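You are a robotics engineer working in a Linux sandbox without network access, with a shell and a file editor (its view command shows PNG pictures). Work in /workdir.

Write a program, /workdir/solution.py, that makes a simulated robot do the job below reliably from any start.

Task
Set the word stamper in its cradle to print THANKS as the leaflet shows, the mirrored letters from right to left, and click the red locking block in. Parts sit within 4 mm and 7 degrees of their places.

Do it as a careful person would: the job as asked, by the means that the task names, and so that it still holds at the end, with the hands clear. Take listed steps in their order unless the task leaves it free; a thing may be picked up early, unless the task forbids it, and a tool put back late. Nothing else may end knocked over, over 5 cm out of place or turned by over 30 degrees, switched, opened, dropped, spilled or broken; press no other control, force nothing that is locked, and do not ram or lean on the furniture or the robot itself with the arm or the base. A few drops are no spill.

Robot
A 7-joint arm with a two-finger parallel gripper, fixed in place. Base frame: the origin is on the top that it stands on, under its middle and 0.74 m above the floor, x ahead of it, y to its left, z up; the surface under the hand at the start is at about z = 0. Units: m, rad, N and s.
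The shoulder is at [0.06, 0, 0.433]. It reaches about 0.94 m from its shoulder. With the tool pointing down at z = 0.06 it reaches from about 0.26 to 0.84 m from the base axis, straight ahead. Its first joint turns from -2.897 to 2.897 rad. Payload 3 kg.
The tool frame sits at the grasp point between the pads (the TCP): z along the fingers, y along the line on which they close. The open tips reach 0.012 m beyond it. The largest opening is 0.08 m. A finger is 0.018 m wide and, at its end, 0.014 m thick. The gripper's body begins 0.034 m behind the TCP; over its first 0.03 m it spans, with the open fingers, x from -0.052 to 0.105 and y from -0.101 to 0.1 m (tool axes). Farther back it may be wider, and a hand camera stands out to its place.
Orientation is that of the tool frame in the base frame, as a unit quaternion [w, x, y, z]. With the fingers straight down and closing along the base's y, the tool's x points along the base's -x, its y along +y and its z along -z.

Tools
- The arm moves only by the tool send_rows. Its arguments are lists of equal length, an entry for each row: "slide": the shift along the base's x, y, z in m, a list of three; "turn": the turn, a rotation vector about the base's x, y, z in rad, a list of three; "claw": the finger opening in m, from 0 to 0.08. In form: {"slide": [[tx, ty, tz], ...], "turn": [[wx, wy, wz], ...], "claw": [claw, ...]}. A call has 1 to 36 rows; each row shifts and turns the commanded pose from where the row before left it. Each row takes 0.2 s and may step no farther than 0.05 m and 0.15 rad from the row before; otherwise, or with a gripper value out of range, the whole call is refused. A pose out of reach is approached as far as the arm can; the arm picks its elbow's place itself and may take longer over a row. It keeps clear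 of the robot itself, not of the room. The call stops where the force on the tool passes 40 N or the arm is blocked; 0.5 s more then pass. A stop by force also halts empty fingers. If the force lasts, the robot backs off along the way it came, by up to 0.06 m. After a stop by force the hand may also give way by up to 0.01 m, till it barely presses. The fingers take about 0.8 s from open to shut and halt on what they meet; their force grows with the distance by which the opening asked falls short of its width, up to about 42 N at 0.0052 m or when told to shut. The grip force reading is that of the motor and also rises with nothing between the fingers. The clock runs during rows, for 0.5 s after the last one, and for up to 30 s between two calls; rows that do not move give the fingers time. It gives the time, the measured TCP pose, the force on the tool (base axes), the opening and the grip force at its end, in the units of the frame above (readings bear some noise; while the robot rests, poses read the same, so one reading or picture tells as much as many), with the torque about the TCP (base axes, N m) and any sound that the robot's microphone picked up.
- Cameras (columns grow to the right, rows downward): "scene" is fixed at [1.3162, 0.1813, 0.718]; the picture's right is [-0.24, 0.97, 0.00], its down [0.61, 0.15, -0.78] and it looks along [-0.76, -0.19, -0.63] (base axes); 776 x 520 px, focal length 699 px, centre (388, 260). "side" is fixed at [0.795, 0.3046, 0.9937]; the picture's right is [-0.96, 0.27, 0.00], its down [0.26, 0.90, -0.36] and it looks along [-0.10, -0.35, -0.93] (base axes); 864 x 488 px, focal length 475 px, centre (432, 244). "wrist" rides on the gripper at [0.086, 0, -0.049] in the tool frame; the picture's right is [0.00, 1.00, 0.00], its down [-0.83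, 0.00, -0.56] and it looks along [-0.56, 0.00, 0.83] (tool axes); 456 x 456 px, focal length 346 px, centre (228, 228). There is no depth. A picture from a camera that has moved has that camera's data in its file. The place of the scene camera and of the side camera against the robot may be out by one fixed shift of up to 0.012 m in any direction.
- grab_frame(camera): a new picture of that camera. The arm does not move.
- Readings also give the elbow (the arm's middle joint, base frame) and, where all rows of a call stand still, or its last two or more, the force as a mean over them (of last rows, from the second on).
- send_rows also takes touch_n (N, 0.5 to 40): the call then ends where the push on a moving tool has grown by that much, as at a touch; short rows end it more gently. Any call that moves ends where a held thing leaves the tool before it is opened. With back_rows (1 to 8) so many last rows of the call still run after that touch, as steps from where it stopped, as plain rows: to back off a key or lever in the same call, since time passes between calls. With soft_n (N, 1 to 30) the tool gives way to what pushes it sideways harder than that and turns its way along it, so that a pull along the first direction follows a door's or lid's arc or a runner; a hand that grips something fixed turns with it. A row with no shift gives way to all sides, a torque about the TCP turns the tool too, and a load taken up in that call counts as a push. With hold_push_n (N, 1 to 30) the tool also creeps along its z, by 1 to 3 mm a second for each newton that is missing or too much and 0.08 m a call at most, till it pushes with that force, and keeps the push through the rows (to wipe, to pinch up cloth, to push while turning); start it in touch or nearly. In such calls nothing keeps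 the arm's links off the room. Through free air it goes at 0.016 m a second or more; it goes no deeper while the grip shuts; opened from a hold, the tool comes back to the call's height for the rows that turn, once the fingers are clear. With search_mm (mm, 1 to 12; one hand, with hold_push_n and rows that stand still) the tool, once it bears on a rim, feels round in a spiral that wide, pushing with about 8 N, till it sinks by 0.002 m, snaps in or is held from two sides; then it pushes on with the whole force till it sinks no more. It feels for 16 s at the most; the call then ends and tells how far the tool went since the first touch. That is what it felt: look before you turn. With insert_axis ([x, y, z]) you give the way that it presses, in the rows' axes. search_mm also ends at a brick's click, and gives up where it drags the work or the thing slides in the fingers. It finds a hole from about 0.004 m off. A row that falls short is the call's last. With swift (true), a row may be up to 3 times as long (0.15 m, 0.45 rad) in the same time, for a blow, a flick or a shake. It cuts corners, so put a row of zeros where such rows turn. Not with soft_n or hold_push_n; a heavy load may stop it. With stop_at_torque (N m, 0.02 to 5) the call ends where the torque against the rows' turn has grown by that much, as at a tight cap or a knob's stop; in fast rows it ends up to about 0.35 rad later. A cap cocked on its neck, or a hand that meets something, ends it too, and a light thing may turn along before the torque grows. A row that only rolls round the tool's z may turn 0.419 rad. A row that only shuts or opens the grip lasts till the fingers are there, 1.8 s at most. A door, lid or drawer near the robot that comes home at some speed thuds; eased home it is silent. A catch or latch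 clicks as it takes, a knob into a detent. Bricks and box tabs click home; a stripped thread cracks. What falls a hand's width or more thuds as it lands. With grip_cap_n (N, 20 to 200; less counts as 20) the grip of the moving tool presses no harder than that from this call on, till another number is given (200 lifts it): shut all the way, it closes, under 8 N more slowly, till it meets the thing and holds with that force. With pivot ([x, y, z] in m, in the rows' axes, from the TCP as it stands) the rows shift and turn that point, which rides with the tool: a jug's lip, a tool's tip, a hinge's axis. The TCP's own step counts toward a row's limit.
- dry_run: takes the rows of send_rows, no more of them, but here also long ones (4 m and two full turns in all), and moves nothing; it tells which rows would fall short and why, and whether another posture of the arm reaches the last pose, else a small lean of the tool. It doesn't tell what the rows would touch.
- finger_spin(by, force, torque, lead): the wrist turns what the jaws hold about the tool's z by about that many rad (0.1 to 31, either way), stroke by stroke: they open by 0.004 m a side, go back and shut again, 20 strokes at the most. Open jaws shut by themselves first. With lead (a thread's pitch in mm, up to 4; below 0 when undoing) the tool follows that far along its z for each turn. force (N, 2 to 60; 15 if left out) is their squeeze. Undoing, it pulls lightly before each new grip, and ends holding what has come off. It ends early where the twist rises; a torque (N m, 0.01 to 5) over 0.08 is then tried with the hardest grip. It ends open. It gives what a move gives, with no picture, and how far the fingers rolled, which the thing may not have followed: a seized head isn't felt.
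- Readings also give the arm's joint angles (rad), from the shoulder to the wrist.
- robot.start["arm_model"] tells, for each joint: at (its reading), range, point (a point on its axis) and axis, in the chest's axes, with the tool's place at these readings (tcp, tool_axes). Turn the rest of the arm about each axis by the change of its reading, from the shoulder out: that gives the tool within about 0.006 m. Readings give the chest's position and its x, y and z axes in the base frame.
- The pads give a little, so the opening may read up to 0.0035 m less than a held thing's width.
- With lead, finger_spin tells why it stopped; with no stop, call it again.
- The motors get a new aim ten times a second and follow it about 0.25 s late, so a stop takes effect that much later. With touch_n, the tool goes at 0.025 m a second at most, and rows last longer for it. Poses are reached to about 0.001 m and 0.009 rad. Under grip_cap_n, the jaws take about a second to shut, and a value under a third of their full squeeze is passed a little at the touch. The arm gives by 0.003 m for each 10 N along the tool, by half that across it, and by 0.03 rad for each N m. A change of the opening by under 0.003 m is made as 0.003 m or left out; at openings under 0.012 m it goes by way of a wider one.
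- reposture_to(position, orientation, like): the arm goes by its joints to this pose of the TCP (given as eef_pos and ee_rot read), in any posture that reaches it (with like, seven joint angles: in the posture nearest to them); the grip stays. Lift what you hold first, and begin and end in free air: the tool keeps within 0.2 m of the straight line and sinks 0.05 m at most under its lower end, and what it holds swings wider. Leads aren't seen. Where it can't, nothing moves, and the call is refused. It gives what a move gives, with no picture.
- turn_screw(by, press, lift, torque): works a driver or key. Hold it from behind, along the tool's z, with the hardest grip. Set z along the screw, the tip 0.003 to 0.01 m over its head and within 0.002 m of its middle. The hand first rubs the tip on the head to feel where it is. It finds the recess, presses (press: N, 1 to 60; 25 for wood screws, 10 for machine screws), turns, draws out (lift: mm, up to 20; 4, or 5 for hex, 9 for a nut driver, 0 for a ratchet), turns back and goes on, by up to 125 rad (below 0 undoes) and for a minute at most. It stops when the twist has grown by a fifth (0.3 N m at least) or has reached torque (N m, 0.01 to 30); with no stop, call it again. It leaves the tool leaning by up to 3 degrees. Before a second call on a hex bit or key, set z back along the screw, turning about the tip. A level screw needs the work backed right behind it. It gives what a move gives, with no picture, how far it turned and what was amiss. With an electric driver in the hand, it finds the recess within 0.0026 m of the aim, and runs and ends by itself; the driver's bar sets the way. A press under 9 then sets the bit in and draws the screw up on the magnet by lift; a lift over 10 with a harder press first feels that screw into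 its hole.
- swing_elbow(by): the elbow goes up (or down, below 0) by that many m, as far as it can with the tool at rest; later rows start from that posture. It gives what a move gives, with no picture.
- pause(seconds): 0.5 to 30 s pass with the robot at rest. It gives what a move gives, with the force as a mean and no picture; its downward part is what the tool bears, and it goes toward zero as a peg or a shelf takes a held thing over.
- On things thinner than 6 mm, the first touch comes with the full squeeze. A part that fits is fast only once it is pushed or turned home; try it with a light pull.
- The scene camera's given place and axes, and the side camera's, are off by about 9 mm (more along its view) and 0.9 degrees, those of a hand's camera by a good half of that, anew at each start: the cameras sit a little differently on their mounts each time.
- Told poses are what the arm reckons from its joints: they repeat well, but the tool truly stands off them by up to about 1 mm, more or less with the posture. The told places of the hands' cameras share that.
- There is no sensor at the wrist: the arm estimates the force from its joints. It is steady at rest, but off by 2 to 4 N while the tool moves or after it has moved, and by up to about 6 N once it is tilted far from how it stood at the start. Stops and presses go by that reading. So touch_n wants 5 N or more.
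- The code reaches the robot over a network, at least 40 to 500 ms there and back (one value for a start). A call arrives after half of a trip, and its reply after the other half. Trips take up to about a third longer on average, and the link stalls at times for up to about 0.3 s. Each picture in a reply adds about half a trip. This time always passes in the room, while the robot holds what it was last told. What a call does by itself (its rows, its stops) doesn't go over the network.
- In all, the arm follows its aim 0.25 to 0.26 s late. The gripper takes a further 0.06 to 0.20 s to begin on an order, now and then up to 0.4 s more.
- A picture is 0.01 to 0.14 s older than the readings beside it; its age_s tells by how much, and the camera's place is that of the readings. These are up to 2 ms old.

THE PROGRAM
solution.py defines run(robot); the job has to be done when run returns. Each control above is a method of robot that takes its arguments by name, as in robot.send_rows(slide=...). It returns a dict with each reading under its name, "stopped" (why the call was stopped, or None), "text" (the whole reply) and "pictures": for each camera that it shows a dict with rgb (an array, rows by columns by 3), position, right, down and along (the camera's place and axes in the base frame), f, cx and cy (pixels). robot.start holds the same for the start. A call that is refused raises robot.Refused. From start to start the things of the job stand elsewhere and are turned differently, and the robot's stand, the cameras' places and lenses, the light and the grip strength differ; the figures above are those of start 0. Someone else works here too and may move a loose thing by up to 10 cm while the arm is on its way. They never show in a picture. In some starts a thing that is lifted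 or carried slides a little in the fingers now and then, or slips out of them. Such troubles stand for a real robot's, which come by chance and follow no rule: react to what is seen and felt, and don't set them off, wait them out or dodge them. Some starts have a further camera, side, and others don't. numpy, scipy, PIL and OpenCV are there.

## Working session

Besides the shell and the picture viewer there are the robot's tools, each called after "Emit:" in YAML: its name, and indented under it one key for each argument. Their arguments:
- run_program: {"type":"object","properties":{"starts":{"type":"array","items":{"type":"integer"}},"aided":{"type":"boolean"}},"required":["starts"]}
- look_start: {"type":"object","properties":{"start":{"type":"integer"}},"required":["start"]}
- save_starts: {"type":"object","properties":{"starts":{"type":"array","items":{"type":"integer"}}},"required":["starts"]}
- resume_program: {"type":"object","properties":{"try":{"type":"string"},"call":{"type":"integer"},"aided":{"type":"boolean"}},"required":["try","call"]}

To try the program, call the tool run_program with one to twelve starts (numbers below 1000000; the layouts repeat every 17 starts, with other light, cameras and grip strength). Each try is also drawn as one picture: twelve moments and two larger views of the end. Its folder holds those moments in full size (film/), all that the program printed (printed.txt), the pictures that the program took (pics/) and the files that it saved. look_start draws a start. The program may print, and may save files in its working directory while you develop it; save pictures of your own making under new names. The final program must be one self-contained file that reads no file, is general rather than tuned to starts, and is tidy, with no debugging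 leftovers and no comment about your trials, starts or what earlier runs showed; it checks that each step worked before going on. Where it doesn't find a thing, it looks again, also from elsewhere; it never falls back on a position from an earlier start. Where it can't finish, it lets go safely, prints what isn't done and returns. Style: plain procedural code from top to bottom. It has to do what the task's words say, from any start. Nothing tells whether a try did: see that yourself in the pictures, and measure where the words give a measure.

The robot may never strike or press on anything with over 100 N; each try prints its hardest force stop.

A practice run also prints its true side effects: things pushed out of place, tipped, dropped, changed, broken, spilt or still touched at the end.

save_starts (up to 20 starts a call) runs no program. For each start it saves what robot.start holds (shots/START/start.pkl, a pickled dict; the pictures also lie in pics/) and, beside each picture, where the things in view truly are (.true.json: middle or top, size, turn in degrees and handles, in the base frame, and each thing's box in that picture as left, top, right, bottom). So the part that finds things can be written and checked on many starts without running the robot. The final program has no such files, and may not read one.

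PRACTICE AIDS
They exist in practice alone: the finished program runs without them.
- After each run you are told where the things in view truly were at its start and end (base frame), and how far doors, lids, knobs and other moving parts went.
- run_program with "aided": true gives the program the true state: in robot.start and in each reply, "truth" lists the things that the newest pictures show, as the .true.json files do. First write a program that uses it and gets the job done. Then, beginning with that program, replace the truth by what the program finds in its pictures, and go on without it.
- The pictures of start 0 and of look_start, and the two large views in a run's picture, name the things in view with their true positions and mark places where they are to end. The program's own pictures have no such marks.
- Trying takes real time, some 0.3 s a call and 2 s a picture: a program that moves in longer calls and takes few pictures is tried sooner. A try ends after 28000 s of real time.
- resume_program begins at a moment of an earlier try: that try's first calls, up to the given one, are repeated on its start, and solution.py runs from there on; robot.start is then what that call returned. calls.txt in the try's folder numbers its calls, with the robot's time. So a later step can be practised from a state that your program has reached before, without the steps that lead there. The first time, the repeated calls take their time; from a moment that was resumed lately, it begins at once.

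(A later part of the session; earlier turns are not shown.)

```bash
cd /workdir; cat src/d_find.py src/e_motion.py
```

```text
# ---------------------------------------------------------------- finding the things

LOOSE = np.array([15 * MM] * 3 + [0.03, 0.03, 0.1])


def find_cradle(pic, mount):
    brown = (pic.redness > 0.34) & (pic.yellowness < 0.35)
    for patch in blobs(cv2.morphologyEx(np.uint8(brown), cv2.MORPH_CLOSE, np.ones((5, 5), np.uint8)), 600):
        guess, length, width = footprint(pic, mount, patch, 0.012)
        if 0.14 < length < 0.2 and 0.06 < width < 0.1:
            pose, found = refine([pic], mount, CRADLE, guess, (6, 4, 3, 2, 2), LOOSE)
            if found > 0.55:
                return flat(*pose[:2, 3], heading(pose))
    return None


def sight_cradle(pic, mount, pose, rough):
    """The cradle's pose in the camera's frame, or None; rough, where the camera's place is hardly known yet."""
    if rough:
        _, pose = overlap(pic, mount, CRADLE, pose, evidence_for(pic, pic.redness > 0.34), 50)
    pose, found = refine([pic], mount, CRADLE, pose, (12, 8, 6) * rough + (4, 3, 2, 2), LOOSE)
    return inv(pic.tool @ mount) @ pose if found > 0.58 else None


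def calibrate(sightings, cradle):
    """The camera's place on the hand and the cradle's pose that best explain all (tool, cradle in camera) pairs.

    Also gives the misfit in m.
    """
    marks = corners(box(70, 28, (12, 30)))
    slack = np.array([8 * MM] * 3 + [0.012] * 3 + [20 * MM, 20 * MM, 1 * MM, 0.004, 0.004, 0.1])

    def unpack(x):
        return CAMERA @ rigid(x[3:6], x[:3]), cradle @ rigid(x[9:], x[6:9])

    def misfit(x):
        mount, pose = unpack(x)
        errors = []
        for tool, seen in sightings:
            told, shown = apply(inv(tool @ mount) @ pose, marks), apply(seen, marks)
            errors.append((told[:, :2] / told[:, 2:] - shown[:, :2] / shown[:, 2:]).ravel() / 0.004)
        return np.concatenate(errors + [x / slack])

    fit = least_squares(misfit, np.zeros(12), x_scale=slack, loss="soft_l1")
    return *unpack(fit.x), np.sqrt(np.mean(fit.fun[:-12] ** 2)) * 0.004 * 0.2


def find_leaflet(pic, mount, cradle):
    """The leaflet's face, from the straight lower edge that it turns to the cradle."""
    bench = pic.redness < 0.2
    paper = things_mask(pic) & ~covered(pic, mount, solids(pic.tool, fingers(pic.opening)), 9 * MM)
    paper = sum(patch for patch in blobs(paper, 1500)
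                if np.percentile(pic.grey[patch], 80) > 1.4 * np.median(pic.grey[bench]))
    rim = (paper > 0) & (cv2.dilate(np.uint8(bench), np.ones((3, 3), np.uint8)) > 0)
    ground = on_plane(pic, mount, pixels_of(rim), 0.0)
    most, guesses = 50, []
    for yaw in np.arange(0, 360, 0.5) * DEG:
        frame = flat(*cradle[:2, 3], yaw)
        local = apply(inv(frame), ground)
        counts, edges = np.histogram(local[:, 1], np.arange(0.1, 0.5, 2 * MM))
        line = edges[np.argmax(counts[1:] + counts[:-1]) + 1]
        along = np.sort(local[np.abs(local[:, 1] - line) < 2.5 * MM, 0])
        if len(along) > most and along[0] < 0.15 and along[-1] > -0.15:
            most = len(along)
            guesses = [frame @ shifted(x, line) @ LEAFLET_LEAN for x in (along[0] + 0.21, along[-1] - 0.21)]
    pose, found = best_of(fit_leaflet([pic], mount, guess) for guess in guesses)
    return pose if found > 0.55 else None


def fit_leaflet(pics, mount, pose):
    slack = np.array([20 * MM, 20 * MM, 1 * MM, 0.002, 0.002, 0.05])
    return refine(pics, mount, LEAFLET, pose, (10, 6, 4, 3, 2), slack)


def read_face(pic, mount, face, reach, names):
    """The best match of these glyphs within reach mm of a block's face: score, name and the block's pose."""
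    y, x = np.mgrid[-11 - reach:12 + reach, -9 - reach:10 + reach] * MM
    patch = sample(pic.grey, project(pic, mount, apply(face, np.dstack([x, y, 0 * x]))))
    best = -1.0, None, None
    for name in names:
        _, score, _, place = cv2.minMaxLoc(cv2.matchTemplate(patch, GLYPHS[name], cv2.TM_CCOEFF_NORMED))
        if score > best[0]:
            best = score, name, face @ shifted(*(np.array(place) - reach) * MM) @ inv(GLYPH_FACE)
    return best


def find_letter(pic, mount, patch, cover):
    """Name and pose of a letter that stands face up in a patch of the picture."""
    height = LETTER.parts[0][1, 2] + GLYPH_FACE[2, 3]
    ground = on_plane(pic, mount, pixels_of(patch), height)
    middle = ground.mean(0)
    reach = int(np.clip(np.linalg.norm(ground - middle, axis=1).max() / MM - 8, 6, 40))
    reads = [read_face(pic, mount, flat(*middle[:2], yaw, height), reach, GLYPHS) for yaw in np.arange(36) * 10 * DEG]
    score, name, pose = max(reads, key=lambda read: read[0])
    if score < 0.6 or not in_view(pic, mount, apply(pose @ GLYPH_FACE, corners(box(9, 11, 0))), cover):
        return None, None
    if scale_at(pic, mount, pose) * MM < 1.1:
        return (name, pose) if score > 0.72 else (None, None)
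    pose, found = refine([pic], mount, LETTER, pose, spans_for(pic, mount, pose, 1.5 * MM), cover=cover)
    score, again, _ = read_face(pic, mount, pose @ GLYPH_FACE, 2, GLYPHS)
    return (name, pose) if found > 0.5 and score > 0.68 and again == name else (None, None)


def fit_block(pic, mount, model, patch, cover):
    """The pose in which a block best rests in a patch of the picture, and how well it fits."""
    half = model.parts[0][1]
    evidence = evidence_for(pic, patch)
    fits = []
    for rest in (rigid((0, np.pi / 2, 0)), rigid((np.pi / 2, 0, 0)), np.eye(4)):
        height = np.abs(rest[2, :3]) @ half
        x, y, _ = on_plane(pic, mount, pixels_of(patch).mean(0), height)
        reach = int(0.008 * scale_at(pic, mount, shifted(x, y, height))) + 1
        _, pose = max((overlap(pic, mount, model, flat(x, y, yaw * DEG, height) @ rest, evidence, reach)
                       for yaw in range(0, 180, 10)), key=lambda fit: fit[0])
        for guess in (pose, pose @ rigid(rest[2, :3] * np.pi / 2)):
            fits.append(refine([pic], mount, model, guess, spans_for(pic, mount, guess, 2 * MM), cover=cover))
    return best_of(fits)


def find_channel(pic, mount, brass, cover):
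    """The pose of the channel, standing on its handle, from the patch of brass that it shows."""
    guess, length, _ = footprint(pic, mount, brass, 0.04)
    if not 0.09 < length < 0.2:
        return None
    evidence = evidence_for(pic, things_mask(pic))
    evidence[covered(pic, mount, cover, 3 * MM)] = 0
    reach = int((0.012 + max(0, 0.147 - length) / 2) * scale_at(pic, mount, guess))
    fits = []
    for end in (0, 180):
        _, pose = max((overlap(pic, mount, CHANNEL, guess @ flat(0, 0, (end + yaw) * DEG), evidence, reach)
                       for yaw in range(-12, 13, 3)), key=lambda fit: fit[0])
        spans = spans_for(pic, mount, pose, 2.5 * MM)
        fits += [refine([pic], mount, CHANNEL, pose @ shifted(x * MM), spans, cover=cover) for x in (-4, 0, 4)]
    pose, found = best_of(fit for fit in fits if shows_red_end(pic, mount, fit[0]))
    return pose if found > 0.45 else None


def shows_red_end(pic, mount, channel):
    end = [[(x * MM, y * MM, 0.044) for x in (-80, -78, -76) for y in range(-12, 13, 3)]]
    return np.mean(sample(pic.redness, project(pic, mount, apply(channel, end))) > 0.85) > 0.3


def standing(cell, without=()):
    """The boxes of the leaflet and of all things whose place is known, but for these."""
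    groups = [solids(cell.cradle, CRADLE.walls), solids(cell.leaflet, [box(215, (-6, 170), (-60, 302))])]
    groups += [solids(pose, bulk(name)) for name, pose in cell.poses.items() if name not in without]
    return joined(groups)


def take_stock(cell, pic):
    """Notes where the picture shows loose things on the bench.

    Gives their names, and the patches of a block's size in which none was recognised.
    """
    mount = cell.mount
    cover = [standing(cell, cell.poses.keys() - cell.seated), solids(pic.tool, fingers(pic.opening))]
    if cell.held:
        cover.append(solids(pic.tool @ cell.in_hand, bulk(cell.held)))
    cover = joined(cover)
    free = things_mask(pic) & ~covered(pic, mount, cover, 3 * MM)
    wanted = set(GLYPHS).union(["channel", "lock"]) - cell.seated - {cell.held}
    seen, strays = {}, []
    if "channel" in wanted:
        brass = cv2.morphologyEx(np.uint8(free & (pic.yellowness > 0.4)), cv2.MORPH_CLOSE, np.ones((5, 5), np.uint8))
        for patch in blobs(brass, 300)[:2]:
            pose = find_channel(pic, mount, patch, cover)
            if pose is not None:
                seen["channel"] = pose
                free &= ~silhouette(pic, mount, pose, CHANNEL.parts, 3 * MM)
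                break
        free &= cv2.dilate(brass, np.ones((9, 9), np.uint8)) == 0
    red = free & (pic.redness > 0.8)
    for patch in block_patches(pic, mount, red, 1500):
        if "lock" in wanted:
            pose, found = fit_block(pic, mount, LOCK, patch, cover)
            if found > 0.6 and in_view(pic, mount, apply(pose, corners(box(12, 16, 16))).clip(min=(-2, -2, 0)), cover):
                seen["lock"] = pose
    queue = block_patches(pic, mount, free & (cv2.dilate(np.uint8(red), np.ones((7, 7), np.uint8)) == 0), 6000)
    while queue:
        patch = queue.pop()
        name, pose = find_letter(pic, mount, patch, cover)
        if name in wanted and name not in seen:
            seen[name] = pose
            queue += block_patches(pic, mount, patch & ~silhouette(pic, mount, pose, bulk(name), 2 * MM), 6000)
        else:
            strays.append(patch)
    cell.poses.update(seen)
    return set(seen), strays


def block_patches(pic, mount, mask, most):
    """The patches within the arm's range that are as large as a block, and up to most square mm."""
    patches = []
    for patch in blobs(mask, 50):
        middle = shifted(*on_plane(pic, mount, pixels_of(patch).mean(0), 0.013))
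        area = patch.sum() / (scale_at(pic, mount, middle) * MM) ** 2
        if 250 < area < most and np.hypot(*middle[:2, 3]) < 1.0 and distance(pic.tool @ mount, middle) < 0.75:
            patches.append(patch)
    return patches


# ---------------------------------------------------------------- moving the arm

SHOULDER = np.array([0.06, 0.0, 0.433])
UPPER_ARM, FOREARM = complex(0.316, 0.0825), complex(0.384, -0.0825)
WRIST_BEHIND, WRIST_ASIDE = 0.2068, 0.088
JOINT_LOW = np.array([-2.86, -1.72, -2.86, 0.10, -2.86, -0.57, -3.64])
JOINT_HIGH = np.array([2.86, 1.72, 2.86, 3.03, 2.86, 3.12, 2.07])
WRIST_MIDDLE = 45 * DEG


def note(cell, reply):
    cell.reply = reply
    cell.sounds += [line for line in reply["text"].splitlines() if line.startswith("heard")]
    dbg('sound', cell.sounds[-1]) if 'heard' in reply["text"] else 0
    cell.tool = rigid(Rotation.from_quat(np.roll(reply["ee_rot"], -1)).as_matrix(), reply["eef_pos"])


def polar(pose):
    """A tool pose as bearing, radius and height about the first joint, two angles of lean, and the wrist's turn."""
    x, y = pose[:2, 3] - SHOULDER[:2]
    bearing = np.arctan2(y, x)
    local = flat(0, 0, -bearing) @ pose @ inv(DOWN)
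    axis = np.cross(UP, local[:3, 2])
    lean = axis / max(np.linalg.norm(axis), 1e-9) * np.arctan2(np.linalg.norm(axis), local[2, 2])
    return np.array([bearing, np.hypot(x, y), pose[2, 3], *lean[:2], wrap(heading(rigid(-lean) @ local), WRIST_MIDDLE)])


def from_polar(bearing, radius, height, lean_x=0.0, lean_y=0.0, turn=0.0):
    return flat(*SHOULDER[:2], bearing) @ rigid((lean_x, lean_y, 0), (radius, 0, height)) @ flat(0, 0, turn) @ DOWN


def posture(tool):
    """The arm's plain posture, elbow up, at a tool pose: joint angles, elbow, wrist and reach to spare; or None."""
    roll = np.linspace(JOINT_LOW[6], JOINT_HIGH[6], 400)
    aside = np.stack([-np.cos(roll), np.sin(roll), 0 * roll], 1) @ tool[:3, :3].T
    wrist = apply(tool, (0, 0, -WRIST_BEHIND)) - WRIST_ASIDE * aside - SHOULDER
    bearing = np.arctan2(wrist[:, 1], wrist[:, 0])
    outward = np.stack([np.cos(bearing), np.sin(bearing), 0 * roll], 1)
    target = wrist[:, 2] + 1j * np.hypot(wrist[:, 0], wrist[:, 1])
    upper, fore, span = abs(UPPER_ARM), abs(FOREARM), np.abs(target)
    bend = np.arccos(np.clip((upper ** 2 + span ** 2 - fore ** 2) / (2 * upper * span), -1, 1))
    elbow = upper * np.exp(1j * (np.angle(target) - bend))
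    shoulder_pitch, fore_pitch = np.angle(elbow / UPPER_ARM), np.angle((target - elbow) / FOREARM) % (2 * np.pi)
    along = np.cos(fore_pitch)[:, None] * UP + np.sin(fore_pitch)[:, None] * outward
    hinge, level = np.cross(aside, tool[:3, 2]), np.cross(UP, outward)
    joints = np.stack([bearing, shoulder_pitch, 0 * roll, fore_pitch - shoulder_pitch,
                       np.arctan2((np.cross(level, hinge) * along).sum(1), (level * hinge).sum(1)),
                       np.arctan2((along * aside).sum(1), along @ tool[:3, 2]), roll], 1)
    skew, spare = (along * hinge).sum(1), upper + fore - span
    fits = ((skew * np.roll(skew, 1) <= 0) & (spare > 2 * MM) & (np.abs(joints[:, 4]) < 1.9)
            & (joints > JOINT_LOW + 0.09).all(1) & (joints < JOINT_HIGH - 0.09).all(1))
    if not fits.any():
        return None
    k = np.argmin(np.where(fits, np.abs(joints[:, 4]), np.inf))
    return SimpleNamespace(joints=joints[k], elbow=SHOULDER + elbow[k].real * UP + elbow[k].imag * outward[k],
                           wrist=SHOULDER + wrist[k], spare=spare[k])


def in_reach(tool):
    return posture(tool) is not None


def raised(pose, height):
    return shifted(z=height) @ pose


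def backed(tool, way):
    return tool @ shifted(z=-way)


def arm_solids(arm):
    """Boxes round the forearm and the wrist, with room for the elbow to swing."""
    along = (arm.elbow - arm.wrist) / np.linalg.norm(arm.elbow - arm.wrist)
    side = np.cross(UP, arm.wrist - SHOULDER)
    side /= np.linalg.norm(side)
    return solids(rigid(np.stack([np.cross(side, along), side, along], 1), arm.wrist), [box(70, 100, (-60, 390))])


def clearance(tool, opening, others, load=None):
    """The least room round the arm, the hand and what it carries; below 0 also where the pose is out of reach."""
    arm = posture(tool)
    if arm is None:
        return -1.0
    middles, axes, half = boxes = joined([solids(tool, HAND + fingers(opening)), arm_solids(arm)])
    over_bench = (middles[:, 2] - (np.abs(axes[:, 2]) * half).sum(1)).min()
    if load is not None:
        boxes = joined([boxes, solids(tool @ load[0], load[1])])
    return min(gap(boxes, others), over_bench + 3 * MM)


def load_of(cell):
    return (cell.in_hand, bulk(cell.held)) if cell.held else None


def straight(start, goal, step=0.02, turn=0.08):
    count = int(np.ceil(max(distance(start, goal) / step, angle_between(start, goal) / turn, 1)))
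    twist, shift = rotvec(goal @ inv(start)), goal[:3, 3] - start[:3, 3]
    return [rigid(rigid(twist * t)[:3, :3] @ start[:3, :3], start[:3, 3] + shift * t)
            for t in np.linspace(0, 1, count + 1)[1:]]


def route(start, goal, height, radius=0.5):
    """Poses up to a height, round the first joint and down; the wrist turns no nearer the robot than radius."""
    a, b = polar(start), polar(goal)
    stops = np.array([a, a, a, b, b, b])
    stops[1:5, 2] = np.maximum(stops[1:5, 2], height)
    if np.linalg.norm((a - b)[3:]) > 0.3:
        stops[2:4, 1] = np.maximum(stops[2:4, 1], radius)
    poses = []
    for p, q in zip(stops, stops[1:]):
        rows = max(distance(from_polar(*p), from_polar(*q)) / 0.028, np.linalg.norm((p - q)[[0, 3, 4, 5]]) / 0.09)
        poses += [from_polar(*(p + (q - p) * t)) for t in np.linspace(0, 1, int(np.ceil(rows - 1e-6)) + 1)[1:]]
    return poses or [goal]


def rows_for(poses, claw):
    return dict(slide=[(b[:3, 3] - a[:3, 3]).tolist() for a, b in zip(poses, poses[1:])],
                turn=[rotvec(b @ inv(a)).tolist() for a, b in zip(poses, poses[1:])], claw=[claw] * (len(poses) - 1))


def arm_can(cell, poses):
    """Whether the arm, from its present posture, can go through these poses."""
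    few = [poses[k] for k in np.unique(np.linspace(0, len(poses) - 1, 36).round().astype(int))]
    try:
        answer = cell.robot.dry_run(**rows_for([cell.aim] + few, cell.claw))
    except cell.robot.Refused:
        return False
    dbg('dry', answer["text"][:200]) if "fall short" in answer["text"] else 0
    return "fall short" not in answer["text"]


def follow(cell, poses, **options):
    """Sends the tool through these poses, one to a row. Gives False where it was stopped or fell short.

    Rows add to the arm's own aim, which it doesn't tell; cell.aim is kept near it by the poses at which it rests.
    """
    poses = [cell.aim] + poses
    for first in range(0, len(poses) - 1, 36):
        part = poses[first:first + 37]
        note(cell, cell.robot.send_rows(**rows_for(part, cell.claw), **options))
        cell.aim = part[-1]
        astray = distance(cell.tool, cell.aim) > 8 * MM or angle_between(cell.tool, cell.aim) > 0.06
        if cell.reply["stopped"] or astray and not options:
            dbg('short', (cell.reply["stopped"] or '')[:70], v6(inv(cell.aim) @ cell.tool), cell.reply["wrist_force"], cell.reply["joint angles"])
            cell.aim = cell.tool
            return False
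    if len(poses) > 2 and poses[-1] is poses[-2] and not options:
        share = 0.5 if distance(cell.tool, cell.aim) < 1.5 * MM else 0.9
        cell.aim = cell.aim @ rigid(rotvec(inv(cell.aim) @ cell.tool) / 2, (inv(cell.aim) @ cell.tool)[:3, 3] * share)
    return True


def move(cell, goal, step=0.015, **options):
    return follow(cell, straight(cell.aim, goal, step)[:-1] + [goal] * (1 if options else 2), **options)


def line_up(cell, goal, within):
    """Moves till the measured pose is within so many mm of the goal, along the tool's axes."""
    for _ in range(5):
        move(cell, goal, 0.008)
        dbg('   line', v6(inv(goal) @ cell.tool))
        if (np.abs((inv(goal) @ cell.tool)[:3, 3]) < np.array(within) * MM).all():
            break


def set_claw(cell, opening):
    if opening != cell.claw:
        cell.claw = opening
        follow(cell, [cell.aim])


def clear_route(cell, goal, least_height=0.0):
    """The lowest route to the goal on which the hand and its load touch nothing."""
    others, load, opening = standing(cell, [cell.held]), load_of(cell), max(cell.claw, cell.reply["opening"])
    room = [min(10 * MM, clearance(pose, opening, others, load)) - 1 * MM for pose in (cell.aim, goal)]
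    for height in (0.09, 0.115, 0.15, 0.22, 0.3, 0.4):
        poses = route(cell.aim, goal, max(height, least_height))
        if all(clearance(pose, opening, others, load) > (min(room) if distance(pose, cell.aim) < 0.06 else room[1])
               for pose in poses):
            return poses
    return None


def untwist(cell, goal):
    """High over the cradle, brings the arm into its plain posture, with the wrist turned as the goal needs it."""
    bearing, radius, height, *rest = polar(cell.aim)
    for stop in (from_polar(bearing, radius, max(height, 0.16), *rest), from_polar(polar(cell.cradle)[0], 0.58, 0.25, *rest)):
        poses = clear_route(cell, stop)
        if poses and arm_can(cell, poses):
            follow(cell, poses)
    home = from_polar(polar(cell.cradle)[0], 0.58, 0.3, turn=np.clip(polar(goal)[5], -1.7, 3.3))
    dbg('untwist', cell.reply["joint angles"])
    try:
        note(cell, cell.robot.reposture_to(position=home[:3, 3].tolist(), like=posture(home).joints.tolist(),
                                           orientation=np.roll(Rotation.from_matrix(home[:3, :3]).as_quat(), 1).tolist()))
        cell.aim = cell.tool
    except cell.robot.Refused:
        pass


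def raise_elbow(cell):
    if abs(cell.reply["joint angles"][2]) > 0.25:
        dbg('elbow', cell.reply["joint angles"], cell.reply["time"])
        try:
            note(cell, cell.robot.swing_elbow(by=0.2))
        except cell.robot.Refused:
            pass
        dbg('   ->', cell.reply["joint angles"], cell.reply["time"], v6(inv(cell.aim) @ cell.tool), cell.reply["stopped"])


def travel(cell, goal):
    """Takes the hand to a pose over all that stands on the bench. Gives False where it finds no way."""
    for attempt in range(3):
        if clearance(goal, max(cell.claw, cell.reply["opening"]), standing(cell, [cell.held]), load_of(cell)) < 0:
            return False
        poses = clear_route(cell, goal)
        if attempt or abs(cell.reply["joint angles"][4]) > 2.1 or poses is None:
            untwist(cell, goal)
            poses = clear_route(cell, goal)
        if poses and arm_can(cell, poses):
            eased = straight(([cell.aim] + poses)[-2], goal, 0.012, 0.04)[:-1]
            if follow(cell, poses[:-1] + eased + [goal] * 2):
                raise_elbow(cell)
                return True
            if not still_held(cell):
                return False
        elif attempt:
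            return False
    return False


def still_held(cell):
    """False where the thing in the hand has just been found gone."""
    if cell.held and cell.reply["opening"] < 0.008:
        cell.poses[cell.held] = raised(cell.tool @ cell.in_hand, 0.013 - cell.tool[2, 3])
        cell.held = None
        return False
    return True
```

```bash
cd /workdir; cat src/f_job.py
```

```text
# ---------------------------------------------------------------- looking

def snap(cell):
    reply = cell.robot.grab_frame(camera="wrist")
    dbg_truth(cell, reply)
    return prepare(reply["pictures"]["wrist"], cell.reply["opening"], cell.tint)


def viewpoint(cell, point, way, turn=0.0, slant=0.0):
    """The tool pose from which the camera sees a point from that far, slanting away from straight down by slant."""
    tool = flat(0, 0, polar(shifted(*point))[0] + turn) @ rigid((0, 0.598 - slant, 0)) @ DOWN
    eye = tool @ cell.mount
    return shifted(*(point - eye[:3, 2] * way - eye[:3, 3])) @ tool


def survey(cell):
    """Finds the cradle and the leaflet from high up, starting where the room's camera points."""
    scene = cell.robot.start["pictures"]["scene"]
    position, along = np.array(scene["position"]), np.array(scene["along"])
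    bearing = polar(shifted(*(position - along * position[2] / along[2])))[0]
    move(cell, raised(cell.aim, max(0.0, 0.42 - cell.aim[2, 3])), 0.025)
    pics, cradle, leaflet = [], None, None
    for side, radius, way in ((0, 0.55, 0.6), (0, 0.4, 0.45), (0, 0.7, 0.45), (-0.35, 0.55, 0.6), (0.35, 0.55, 0.6),
                              (-0.8, 0.55, 0.6), (0.8, 0.55, 0.6)):
        if len(pics) >= 3 and leaflet is not None:
            break
        goal = viewpoint(cell, from_polar(bearing + side, radius, 0)[:3, 3], way, slant=0.1 + 0.15 * (radius > 0.6))
        follow(cell, route(cell.aim, goal, 0.36) + [goal] * 2)
        pics.append(snap(cell))
        cell.tint = pics[0].tint
        if cradle is None:
            cradle = find_cradle(pics[-1], cell.mount)
            bearing = bearing if cradle is None else polar(cradle)[0]
        for pic in pics if cradle is not None else []:
            leaflet = find_leaflet(pic, cell.mount, cradle) if leaflet is None else leaflet
    if leaflet is None:
        raise Trouble("the cradle and the leaflet were not found")
    cell.cradle = cradle @ flat(0, 0, np.pi * (cradle[:3, 0] @ leaflet[:3, 0] < 0))
    cell.leaflet = leaflet
    return pics


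def measure_camera(cell, pics):
    """Looks at the cradle from all round to learn where the camera really sits on the hand."""
    views = list(pics)
    for aside, way, turn, slant in ((0, 0.24, 0, 0.0), (0.06, 0.24, 0, 0.6), (-0.06, 0.24, 0, 0.6), (0, 0.16, 0, 0.6),
                                    (0, 0.2, 90, 0.3), (0, 0.22, 180, 0.45), (0.05, 0.24, 180, 0.7), (0, 0.16, 180, 0.6)):
        if travel(cell, viewpoint(cell, apply(cell.cradle, (0, aside, 0.015)), way, turn * DEG, slant)):
            views.append(snap(cell))
    first_guess = cell.cradle
    for rough in (True, False, False):
        sightings = [(pic.tool, sight_cradle(pic, cell.mount, cell.cradle, rough)) for pic in views]
        sightings = [sighting for sighting in sightings if sighting[1] is not None]
        if len(sightings) < 5:
            raise Trouble("the cradle could not be measured")
        cell.mount, cell.cradle, misfit = calibrate(sightings, first_guess)
    dbg('mount', v6(inv(CAMERA) @ cell.mount), 'cradle', v6(cell.cradle), len(sightings), misfit * 1000)
    cell.leaflet = fit_leaflet(pics, cell.mount, cell.leaflet)[0]
    cell.overviews = pics
    for pic in pics:
        take_stock(cell, pic)


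def search(cell, name):
    """Looks for a loose thing, first round where it last was, then all over the bench."""
    spots = []
    if name in cell.poses:
        last = cell.poses.pop(name)[:3, 3]
        spots += [(last, 0.3, 0), (last, 0.42, 0)]
    bearing = polar(cell.cradle)[0]
    spots += [(from_polar(bearing + side, radius, 0)[:3, 3], 0.42, 0)
              for side, radius in ((0, 0.72), (0.25, 0.72), (0.3, 0.5), (0, 0.33), (-0.3, 0.5), (-0.25, 0.72), (0, 0.55))]
    for point, way, turn in spots:
        if any(travel(cell, viewpoint(cell, point, way, turn, slant)) for slant in (0.1, 0.35, 0.6)):
            if name in take_stock(cell, snap(cell))[0]:
                return
    raise Trouble(f"the {title(name)} was not found")


def title(name):
    return f"letter {name}" if name in GLYPHS else {"lock": "locking block", "channel": "channel"}[name]


def track(cell, pics, name, doubt):
    """Whether the pictures show a loose thing within doubt of where it was; if so, its pose is brought up to date."""
    pose = cell.poses[name]
    slack = ON_BENCH * [1, 1, len(pics) ** 2, 1, 1, 1]
    spans, cover = spans_for(pics[-1], cell.mount, pose, min(doubt, 2.5 * MM)), standing(cell, [name])
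    pose, found = best_of(refine(pics, cell.mount, MODELS[name], pose @ shifted(x), spans, slack, cover=cover)
                          for x in ((-doubt, 0, doubt) if doubt > 2.5 * MM else (0,)))
    dbg('track', name, round(found, 2), v6(inv(cell.poses[name]) @ pose))
    if found > 0.5:
        cell.poses[name] = pose
    return found > 0.5


def measure_hold(cell, pic):
    """Finds how the held thing lies between the fingers. Gives False where its edges aren't found."""
    model, axes = MODELS[cell.held], pic.tool[:3, :3]
    firm = np.array([0.6 * MM, 0.7 * MM, 0.6 * MM, 0.005, 0.002, 0.005])
    loose = np.array([5 * MM, 0.7 * MM, 5 * MM, 0.005, 0.1, 0.005])
    pose, found = refine([pic], cell.mount, model, pic.tool @ cell.in_hand, (4, 3, 2, 2), firm, axes)
    dbg('hold', cell.held, round(found, 2), v6(inv(pic.tool) @ pose @ inv(cell.in_hand)))
    if found < 0.72:
        guesses = [pic.tool @ rigid((0, pitch, 0), (x * MM, 0, z * MM)) @ cell.in_hand
                   for x, z, pitch in itertools.product((-3, 0, 3), (0, 3, 6), (-0.15, 0, 0.15))]
        slid = best_of(refine([pic], cell.mount, model, guess, (6, 4, 3, 2, 2), loose, axes) for guess in guesses)
        dbg('   slid?', round(slid[1], 2), v6(inv(pic.tool) @ slid[0] @ inv(cell.in_hand)))
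        pose, found = slid if slid[1] > found + 0.12 else (pose, found)
    if found > 0.4:
        cell.in_hand = inv(pic.tool) @ pose
    return found > 0.4


def measure_seat(cell, pic, name):
    """Brings the pose of the cradle or of the seated channel up to date. Gives False where it isn't in its place."""
    load = [solids(pic.tool @ cell.in_hand, bulk(cell.held))] if cell.held else []
    if name == "cradle":
        slack = np.array([2 * MM, 2 * MM, 0.3 * MM, 0.001, 0.001, 0.01])
        pose, found = refine([pic], cell.mount, CRADLE, cell.cradle, (4, 3, 2, 2), slack, cover=joined(load))
        dbg('seat', name, round(found, 2), v6(inv(cell.cradle) @ pose))
        cell.cradle = pose if found > 0.45 else cell.cradle
    else:
        slack = np.array([3 * MM, 3 * MM, 0.5 * MM, 0.004, 0.002, 0.03])
        cover = joined(load + [standing(cell, cell.poses.keys() - (cell.seated - {"channel"}))])
        before = cell.poses["channel"]
        pose, found = refine([pic], cell.mount, CHANNEL, before, (6, 4, 3, 2, 2), slack, cell.cradle[:3, :3], cover)
        dbg('seat', name, round(found, 2), v6(inv(before) @ pose))
        for seated in cell.seated if found > 0.45 else ():
            cell.poses[seated] = pose @ inv(before) @ cell.poses[seated]
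    return found > 0.45


# ---------------------------------------------------------------- choosing grips

SEAT_DEPTH = {"channel": 18 * MM}
GRIP_HEIGHT = 24.5 * MM


def seat_of(cell, name):
    """The pose in which a thing is to end."""
    if name == "channel":
        return cell.cradle @ shifted(z=SLOT[0, 2])
    half = MODELS[name].parts[0][1]
    edge = TROUGH[1, 0] - 20.15 * MM * (WORD + "#").index(name if name in WORD else "#")
    along = edge - 10.1 * MM if name in WORD else (edge + TROUGH[0, 0]) / 2
    return cell.poses["channel"] @ shifted(along, 0, TROUGH[0, 2] + half[2])


def alike(name):
    """The turns after which a thing looks the same."""
    axes = np.eye(3) if name == "lock" else [UP] if name in SAME_UPSIDE_DOWN else []
    return [np.eye(4)] + [rigid(np.pi * axis) for axis in axes]


def upright(name, pose):
    return pose[2, 2] > 0.9 or name == "lock" and pose[2, 2] < -0.9


def level_frames(name, pose):
    """Frames on the bench under a thing, with z up and y along a line on which the fingers can close on it."""
    axes = [1] if name == "channel" else [axis for axis in range(3) if abs(pose[2, axis]) < 0.5]
    return [(flat(*pose[:2, 3], np.arctan2(pose[1, axis], pose[0, axis]) + side * np.pi / 2), axis)
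            for axis in axes for side in (-1, 1)]


def width_of(name, axis):
    return 2 * MODELS[name].parts[-1][1, axis]


def free_opening(tool, width, others):
    """The opening with which the hand can come in to this grip untouched, or None."""
    for spare, room in ((14, 4), (8, 2), (5, 0.5)):
        if all(clearance(backed(tool, way), width + spare * MM, others) > room * MM for way in (0, 0.02, 0.045, 0.07)):
            return width + spare * MM
    return None


def awkwardness(tool):
    arm = posture(tool)
    if arm is None:
        return np.inf
    twist, bend, roll = abs(arm.joints[4]), arm.joints[5], abs(arm.joints[6] + WRIST_MIDDLE)
    return 0.3 * twist + 2 * max(0, 0.15 - bend) + 0.1 * roll + max(0, roll - 2.2) + max(0, 1 - arm.spare / 0.02)


def direct_grips(cell, name, pose):
    """Grips from which a thing that stands upright can go straight to its seat: cost, pose, tool pose and width."""
    if name == "channel":
        grips = [(abs(x) / 30 + abs(lean) / 30, flat(x * MM, 0, turn, 0.04) @ rigid((0, lean * DEG, 0)) @ DOWN)
                 for x in (0, 15, -15, 30, -30) for turn in (0, np.pi) for lean in (0, 10, -10, 20, -20)]
    else:
        point = shifted(-(2.5 if name in WORD else 4) * MM, 0, GRIP_HEIGHT - MODELS[name].parts[0][1, 2])
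        seen_from_free_side = in_reach(seat_of(cell, name) @ point @ DOWN)
        grips = [(0, point @ flat(0, 0, 0 if seen_from_free_side else np.pi) @ DOWN)]
    for same, (cost, grip) in itertools.product(alike(name), grips):
        if (pose @ same)[2, 2] > 0.9:
            cost += awkwardness(pose @ same @ grip) + awkwardness(seat_of(cell, name) @ grip)
            yield cost, pose @ same, pose @ same @ grip, width_of(name, 1), None


def spots(cell, name):
    """Free places on the bench, well within reach, the roomiest first."""
    others, found = standing(cell, [name]), []
    for side, radius in itertools.product(np.arange(-0.4, 0.41, 0.05), np.arange(0.5, 0.72, 0.03)):
        spot = from_polar(polar(cell.cradle)[0] + side, radius, 0) @ inv(DOWN)
        ring = apply(spot, [[(0.07 * np.cos(a), 0.07 * np.sin(a), 0) for a in np.arange(0, 6.2, 0.3)]])
        green = np.any([sample(pic.redness, project(pic, cell.mount, ring), 1.0) < 0.2 for pic in cell.overviews], 0)
        room = gap(solids(spot, [box(1, 1, (0, 30))]), others)
        if green.mean() > 0.85 and room > 0.045:
            found.append((min(room, 0.11) - 0.1 * abs(radius - 0.6) - 0.04 * distance(spot, cell.poses[name]), spot))
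    return [spot for _, spot in sorted(found, key=lambda entry: -entry[0])]


def resting(name, pose):
    """The pose, raised or lowered till the thing's lowest corner is on the bench."""
    return raised(pose, -min(apply(pose, corners(part))[:, 2].min() for part in bulk(name)))


def tipping_grips(cell, name, pose):
    """Grips with which a block can be tipped on to its foot, or on to a side if it stands on its head."""
    for (frame, axis), (lean, tip) in itertools.product(level_frames(name, pose), ((48, -80), (-32, 80))):
        quarter = frame @ rigid((0, np.sign(tip) * np.pi / 2, 0)) @ inv(frame) @ pose
        if upright(name, quarter) or name != "lock" and pose[2, 2] < -0.9:
            tool = backed(frame @ shifted(z=pose[2, 3] + 1 * MM) @ rigid((0, lean * DEG, 0)) @ DOWN, 12 * MM)
            tipped = resting(name, rigid((0, tip * DEG, 0)) @ inv(frame) @ pose)
            yield awkwardness(tool) + 0.5 * (lean < 0), pose, tool, width_of(name, axis), tipped


def shifting_grips(cell, name, pose):
    """Grips with which a thing that is hard to get at can be moved to a free place as it stands."""
    height = 0.04 if name == "channel" else max(0.017, 2 * pose[2, 3] - 6 * MM)
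    offsets = (0, 20, -20, 40, -40) if name == "channel" else (0, 5, -5)
    for (frame, axis), offset, lean in itertools.product(level_frames(name, pose), offsets, range(-30, 41, 10)):
        tool = frame @ shifted(offset * MM, 0, height + abs(lean) * 0.03 * MM) @ rigid((0, lean * DEG, 0)) @ DOWN
        cost = awkwardness(tool) + abs(lean) / 30 + abs(offset / max(offsets))
        yield cost, pose, tool, width_of(name, axis), inv(frame) @ pose


def plans(cell, name, pose, places, may_shift=True):
    """The workable next moves for a thing, best first: the grip on it, the opening, its width, and where it goes."""
    others = standing(cell, [name])
    for kind in [direct_grips if upright(name, pose) else tipping_grips] + [shifting_grips] * may_shift:
        for cost, start, tool, width, stance in sorted(kind(cell, name, pose), key=lambda option: option[0]):
            opening = free_opening(tool, width, others) if cost < np.inf else None
            if opening is None:
                continue
            plan = SimpleNamespace(pose=start, grip=inv(start) @ tool, opening=opening, width=width, goal=None)
            if stance is not None:
                plan.goal = free_goal(cell, name, plan, stance, places, kind is shifting_grips)
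            if stance is None or plan.goal is not None:
                yield plan


def free_goal(cell, name, plan, stance, places, look_ahead):
    """Where on the bench a thing can best be set down in this stance, or None."""
    others = standing(cell, [name])
    goals = [spot @ flat(0, 0, turn * np.pi / 2) @ stance for spot in places for turn in range(4)]
    costs = [awkwardness(goal @ plan.grip) + 0.01 * rank for rank, goal in enumerate(goals)]
    for k in np.argsort(costs):
        if (costs[k] < np.inf and free_opening(goals[k] @ plan.grip, plan.width + 2 * MM, others)
                and gap(solids(goals[k], bulk(name)), others) > 8 * MM
                and (not look_ahead or any(plans(cell, name, goals[k], places, False)))):
            return goals[k]
    return None


# ---------------------------------------------------------------- handling

def nearest_like(name, pose, before):
    """Of the poses that look the same as this one, the one that is turned least from before."""
    return min((pose @ same for same in alike(name)), key=lambda option: angle_between(option, before))


def pick(cell, name):
    """Takes a thing up. Gives the plan that goes with the grip, or None where it has to be tried afresh."""
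    if name not in cell.poses:
        search(cell, name)
    for plan in itertools.islice(plans(cell, name, cell.poses[name], spots(cell, name)[:8]), 8):
        dbg('plan', name, polar(plan.pose @ plan.grip).round(2), plan.opening, plan.goal is not None and polar(plan.goal @ plan.grip).round(2))
        set_claw(cell, plan.opening)
        tool = plan.pose @ plan.grip
        if travel(cell, backed(tool, 0.07)) and arm_can(cell, straight(cell.aim, tool)):
            break
    else:
        raise Trouble(f"the hand finds no way to the {title(name)}")
    pic = snap(cell)
    if name not in take_stock(cell, pic)[0] and not track(cell, [pic], name, 4 * MM):
        search(cell, name)
        return None
    pose = cell.poses[name] = nearest_like(name, cell.poses[name], plan.pose)
    if distance(pose, plan.pose) > 12 * MM or angle_between(pose, plan.pose) > 15 * DEG:
        return None
    others = standing(cell, [name])
    if min(clearance(backed(pose @ plan.grip, way), plan.opening, others) for way in (0, 0.03)) < 0:
        return None
    line_up(cell, backed(pose @ plan.grip, 0.032), (1.5, 1.5, 1.5))
    close_up = snap(cell)
    if not track(cell, [close_up], name, 2 * MM):
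        move(cell, backed(cell.aim, 0.04))
        search(cell, name)
        return None
    track(cell, [pic, close_up], name, 1 * MM)
    pose = cell.poses[name]
    if move(cell, pose @ plan.grip, 0.005, touch_n=9):
        set_claw(cell, 0.0)
        dbg('grip', name, cell.reply["opening"], cell.reply["grasp_force"], cell.reply["wrist_force"], v6(inv(pose @ plan.grip) @ cell.tool))
        if -4.5 * MM < cell.reply["opening"] - plan.width < 1.5 * MM:
            offset = (inv(cell.tool) @ pose @ plan.grip)[:3, 3] * [1, 0, 1]
            cell.held, cell.in_hand = name, shifted(*offset) @ inv(plan.grip)
            move(cell, raised(cell.aim, 0.02), 0.008)
            return plan if still_held(cell) else None
        set_claw(cell, plan.opening)
    move(cell, backed(cell.aim, 0.06))
    return None


def let_go(cell, spare=9 * MM):
    """Opens the hand a little and draws it back along the fingers."""
    cell.poses[cell.held] = cell.tool @ cell.in_hand
    cell.held = None
    set_claw(cell, cell.reply["opening"] + spare + 3 * MM)
    move(cell, backed(cell.aim, 0.02), 0.008)
    move(cell, backed(cell.aim, 0.05))


def put_down(cell, goal):
    """Sets the held thing down on the bench in this pose."""
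    name = cell.held
    if not travel(cell, raised(goal @ inv(cell.in_hand), 0.03)):
        return
    measure_hold(cell, snap(cell))
    tool = resting(name, cell.aim @ cell.in_hand) @ inv(cell.in_hand)
    move(cell, raised(tool, 4 * MM), 0.008)
    move(cell, raised(tool, -0.5 * MM), 0.0015, touch_n=6)
    if still_held(cell):
        let_go(cell)
        pose = cell.poses[name]
        axis = np.argmax(np.abs(pose[2, :3]))
        settle = rigid(Rotation.align_vectors([UP], [pose[:3, axis] * np.sign(pose[2, axis])])[0].as_matrix())
        cell.poses[name] = resting(name, shifted(*pose[:3, 3]) @ settle @ rigid(pose[:3, :3]))


def insert(cell):
    """Lines the held thing up over its seat by sight and lowers it in. Gives True where it went down."""
    name = cell.held
    host, depth = ("cradle", 18 * MM) if name == "channel" else ("channel", 10 * MM)
    apart = -2.2 * MM * (name in WORD)

    def tool_for(height, along=apart):
        return seat_of(cell, name) @ shifted(along, 0, height) @ inv(cell.in_hand)

    if not travel(cell, tool_for(depth + 0.03)):
        return False
    for attempt in range(3):
        for height in (depth + 6 * MM, depth + 2.5 * MM):
            pic = snap(cell)
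            if not (still_held(cell) and measure_hold(cell, pic) and measure_seat(cell, pic, host)):
                return False
            line_up(cell, tool_for(height), (0.7, 0.35, 1.0))
        went = move(cell, tool_for(2.5 * MM), 0.002, touch_n=7)
        dbg('down', went, v6(inv(tool_for(0) @ cell.in_hand) @ cell.tool @ cell.in_hand), cell.reply["wrist_force"])
        if (inv(seat_of(cell, name)) @ cell.tool @ cell.in_hand)[2, 3] < depth - 4 * MM:
            went = move(cell, tool_for(-0.3 * MM, 0), 0.001, touch_n=7)
            dbg('home', went, v6(inv(seat_of(cell, name)) @ cell.tool @ cell.in_hand), cell.reply["wrist_force"])
            return still_held(cell)
        move(cell, tool_for(depth + 0.012))
    return False


def clicked(cell):
    return any("snap" in sound or "click" in sound for sound in cell.sounds)


def press_home(cell):
    """Pushes straight down, a little harder each time, till the lock is heard to take; then eases off."""
    start = cell.tool
    for _ in range(12):
        if clicked(cell) or cell.reply["wrist_force"][2] > 31:
            break
        drift = (start - cell.tool)[:2, 3] * 0.7
        move(cell, shifted(*drift, -1.5 * MM) @ cell.aim, 0.001, touch_n=30)
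        dbg('press', v6(inv(start) @ cell.tool), cell.reply["wrist_force"])
    move(cell, raised(start, cell.tool[2, 3] - start[2, 3]), 0.002, touch_n=30)


def set_in_place(cell, name):
    for _ in range(12):
        plan = pick(cell, name)
        if plan is None:
            continue
        if plan.goal is not None:
            put_down(cell, plan.goal)
            continue
        cell.sounds.clear()
        if insert(cell):
            if name == "lock":
                press_home(cell)
            let_go(cell)
            cell.seated.add(name)
            measure_seat(cell, snap(cell), "channel")
            return
        if cell.held:
            raise Trouble(f"stuck with {name}")
    raise Trouble(f"the {title(name)} is not in its place")


class Trouble(Exception):
    """The job can't be taken further."""


def run(robot):
    cell = SimpleNamespace(robot=robot, claw=0.08, mount=CAMERA, tint=None, cradle=None, leaflet=None, overviews=[],
                           poses={}, seated=set(), sounds=[], held=None, in_hand=None)
    note(cell, robot.start)
    cell.aim = cell.tool
    try:
        measure_camera(cell, survey(cell))
        for name in ["channel", *WORD, "lock"]:
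            set_in_place(cell, name)
        travel(cell, viewpoint(cell, apply(cell.cradle, (0, 0, 0.07)), 0.2))
        snap(cell)
    except Trouble as why:
        print("Not done:", why)
```

```bash
cd /workdir; ls runs/011_start4 runs/011_start4/pics | head -120; tail -30 runs/011_start4/calls.txt | cut -c1-300; grep -n "sound\|press\|down \|home " runs/011_start0/log.txt | tail -22| cut -c1-200; cat dv.py mont.py
```

```text
runs/011_start4:
calls.txt
film
film.png
log.txt
pics
printed.txt
snaps.jsonl
solution.py

runs/011_start4/pics:
000_scene.json
000_scene.png
000_side.json
000_side.png
000_wrist.json
000_wrist.png
004_wrist.json
004_wrist.png
006_wrist.json
006_wrist.png
009_wrist.json
009_wrist.png
012_wrist.json
012_wrist.png
016_wrist.json
016_wrist.png
019_wrist.json
019_wrist.png
023_wrist.json
023_wrist.png
027_wrist.json
027_wrist.png
032_wrist.json
032_wrist.png
037_wrist.json
037_wrist.png
040_wrist.json
040_wrist.png
048_wrist.json
048_wrist.png
050_wrist.json
050_wrist.png
058_wrist.json
058_wrist.png
061_wrist.json
061_wrist.png
070_wrist.json
070_wrist.png
076_wrist.json
076_wrist.png
078_wrist.json
078_wrist.png
088_wrist.json
088_wrist.png
091_wrist.json
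091_wrist.png
099_wrist.json
099_wrist.png
105_wrist.json
105_wrist.png
107_wrist.json
107_wrist.png
114_wrist.json
114_wrist.png
119_wrist.json
119_wrist.png
130_wrist.json
130_wrist.png
136_wrist.json
136_wrist.png
138_wrist.json
138_wrist.png
146_wrist.json
146_wrist.png
149_wrist.json
149_wrist.png
156_wrist.json
156_wrist.png
165_wrist.json
165_wrist.png
167_wrist.json
167_wrist.png
177_wrist.json
177_wrist.png
179_wrist.json
179_wrist.png
186_wrist.json
186_wrist.png
198_wrist.json
198_wrist.png
200_wrist.json
200_wrist.png
208_wrist.json
208_wrist.png
211_wrist.json
211_wrist.png
218_wrist.json
218_wrist.png
224_wrist.json
224_wrist.png
226_wrist.json
226_wrist.png
233_wrist.json
233_wrist.png
247_wrist.json
247_wrist.png
249_wrist.json
249_wrist.png
255_wrist.json
255_wrist.png
262_wrist.json
262_wrist.png
269_wrist.json
269_wrist.png
276_wrist.json
276_wrist.png
281_wrist.json
281_wrist.png
283_wrist.json
339 521.9 s send_rows
340 522.1 s grab_frame
341 523.4 s send_rows
342 524.6 s send_rows
343 525.7 s send_rows
344 526.9 s send_rows
345 528.6 s send_rows
346 530.0 s send_rows
347 531.2 s send_rows
348 532.3 s send_rows
349 533.5 s send_rows
350 534.7 s send_rows
351 535.8 s send_rows
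352 537.0 s send_rows
353 538.2 s send_rows
354 539.3 s send_rows
355 540.5 s send_rows
356 541.6 s send_rows
357 542.8 s send_rows
358 543.9 s send_rows
359 546.5 s send_rows
360 548.1 s send_rows
361 549.6 s send_rows
362 551.4 s send_rows
363 551.7 s grab_frame
364 552.1 s dry_run
365 560.1 s send_rows
366 561.6 s send_rows
367 562.8 s swing_elbow
368 563.1 s grab_frame
48:[20] down True [ 0.   0.1  2.   0.  -0.   0.4] [1.3, 1.1, 1.4]
49:[20] home True [-0.1 -0.2 -0.2  0.  -0.   0.4] [1.2, -0.4, 1.7]
66:[25] down True [-0.2 -0.2  2.4 -0.1 -0.   0.1] [0.4, -0.4, 1.3]
67:[25] home True [-0.3 -0.2 -0.2 -0.1 -0.1 -0. ] [0.0, -1.0, 2.4]
88:[33] down True [ 0.1 -0.4  2.6  0.   0.1  0.1] [-0.4, -0.1, 0.6]
89:[33] home True [ 0.2 -0.3  0.1  0.   0.1  0. ] [3.7, 0.1, 1.1]
117:[41] down True [-0.3 -0.7  2.4  0.2 -0.2  0.2] [3.3, -1.6, 1.0]
118:[41] home True [-2.2 -0.8  2.3  0.2  0.1  0.2] [4.2, -0.8, 6.2]
134:[46] down True [-0.4 -0.6  4.  -0.1  0.2  0.1] [6.9, -0.2, 4.7]
135:[46] home True [-2.6 -0.8  3.   0.   0.3 -0.3] [10.5, 0.5, 8.9]
153:[51] down True [-0.1 -0.4  2.5 -0.1 -0.2 -0.1] [1.7, -0.8, 1.4]
154:[51] home True [-0.1 -0.3 -0.1 -0.1 -0.  -0.1] [2.6, -0.9, 1.1]
187:[62] down True [-0.1 -0.3  2.8  0.1  0.  -0.3] [-0.4, 0.1, 1.1]
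188:[62] home True [-0.2 -0.6 -0.2  0.1  0.  -0.2] [0.1, -0.1, 1.2]
189:[62] press [ 0.4 -0.  -0.   0.   0.   0. ] [1.2, -0.4, 3.9]
190:[62] press [0.2 0.2 0.1 0.  0.1 0. ] [0.2, 0.0, 6.0]
191:[62] press [ 0.9  0.2 -0.2  0.   0.1  0. ] [-0.7, -0.1, 9.8]
192:[62] press [ 0.7 -0.  -0.2  0.   0.2  0.1] [0.3, -1.2, 10.7]
193:[62] press [ 0.9 -0.  -0.1  0.   0.3  0.1] [0.6, -1.0, 14.0]
194:[62] press [ 1.2 -0.2  0.2  0.   0.5  0.1] [1.2, -1.3, 15.3]
195:[62] sound heard: snap
196:[62] press [ 0.6 -0.3  0.9  0.1  0.1  0. ] [0.7, -0.6, 18.9]
import glob,json,pickle,sys,time
for _f in sorted(glob.glob('/workdir/src/[a-e]_*.py')): exec(compile(open(_f).read(),_f,'exec'))
from mont import mont
np.set_printoptions(precision=2,suppress=True,linewidth=170)
def load(f,opening=0.08,tint=None):
    d=json.load(open(f.replace('.png','.json'))); d['rgb']=cv2.imread(f)[:,:,::-1].copy(); p=prepare(d,opening,tint); p.file=f; p.rgb=d['rgb']; return p
def v6(T): return np.r_[T[:3,3]*1000,rotvec(T)/DEG]
def draw(pic,mount,items,z=2,cover=None):
    im=cv2.resize(np.uint8(pic.rgb[:,:,::-1]),None,fx=z,fy=z,interpolation=cv2.INTER_CUBIC)
    for model,pose in items:
        eye=(pic.tool@mount)[:3,3];P=apply(pose,model.points)[::2]
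        ok=~hidden(P,eye,solids(pose,model.walls))
        for u in project(pic,mount,P[ok]):
            if np.abs(u).max()<2000: cv2.circle(im,tuple((((u+.5)*z-.5)*16).astype(int)),10,(255,0,255),-1,cv2.LINE_AA,4)
    return im
def tpose(t):
    c=t['centre'];return flat(c[0],c[1],t['yaw']*DEG)

def loadrun(d):
    F=sorted(glob.glob(d+'/pics/*wrist.png'))[1:];t=load(F[0]).tint
    return [load(f,tint=t) for f in F]
def tname(n): return 'lock' if 'locking' in n else 'channel' if 'channel' in n else n.split()[1].upper() if n.startswith('letter') else None
def tthing(t):
    n=tname(t['name']);o=tpose(t)
    return o@(rigid((0,np.pi/2,0),(0,0,.008)) if n=='lock' else shifted(.004) if n=='channel' else shifted(z=.0128))
def snaps(d):
    S=[json.loads(l) for l in open(d+'/snaps.jsonl')];F=sorted(glob.glob(d+'/pics/*wrist.png'));F=F[len(F)-len(S):]
    t=load(F[0]).tint;out={}
    for s,f in zip(S,F):
        c=SimpleNamespace(**s);c.mount=np.array(c.mount);c.tint=t;c.file=f;c.seated=set(c.seated);c.poses={k:np.array(v) for k,v in c.poses.items()}
        for k in ('cradle','leaflet','in_hand'):
            if getattr(c,k) is not None: setattr(c,k,np.array(getattr(c,k)))
        out[s['n']]=c
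    return out
def pic_of(c): return load(c.file,c.opening,c.tint)
def bgr(p): return np.ascontiguousarray(p.rgb[:,:,::-1])
import sys,cv2,numpy as np
def mont(files,out,cols=2,w=None,labels=None):
    ims=[cv2.imread(f) if isinstance(f,str) else f for f in files]
    if w: ims=[cv2.resize(i,(w,int(i.shape[0]*w/i.shape[1])),interpolation=cv2.INTER_AREA if w<i.shape[1] else cv2.INTER_CUBIC) for i in ims]
    H=max(i.shape[0] for i in ims);W=max(i.shape[1] for i in ims)
    rows=(len(ims)+cols-1)//cols
    M=np.zeros((rows*H,cols*W,3),np.uint8)
    for k,i in enumerate(ims):
        if i.ndim==2:i=cv2.cvtColor(i,cv2.COLOR_GRAY2BGR)
        i=i.copy()
        if labels: cv2.putText(i,str(labels[k]),(4,16),0,0.55,(0,255,255),1,cv2.LINE_AA)
        M[(k//cols)*H:(k//cols)*H+i.shape[0],(k%cols)*W:(k%cols)*W+i.shape[1]]=i
    cv2.imwrite(out,M)
if __name__=='__main__':
    mont(sys.argv[4:],sys.argv[1],int(sys.argv[2]),int(sys.argv[3]) or None,labels=[s[-30:] for s in sys.argv[4:]])
```

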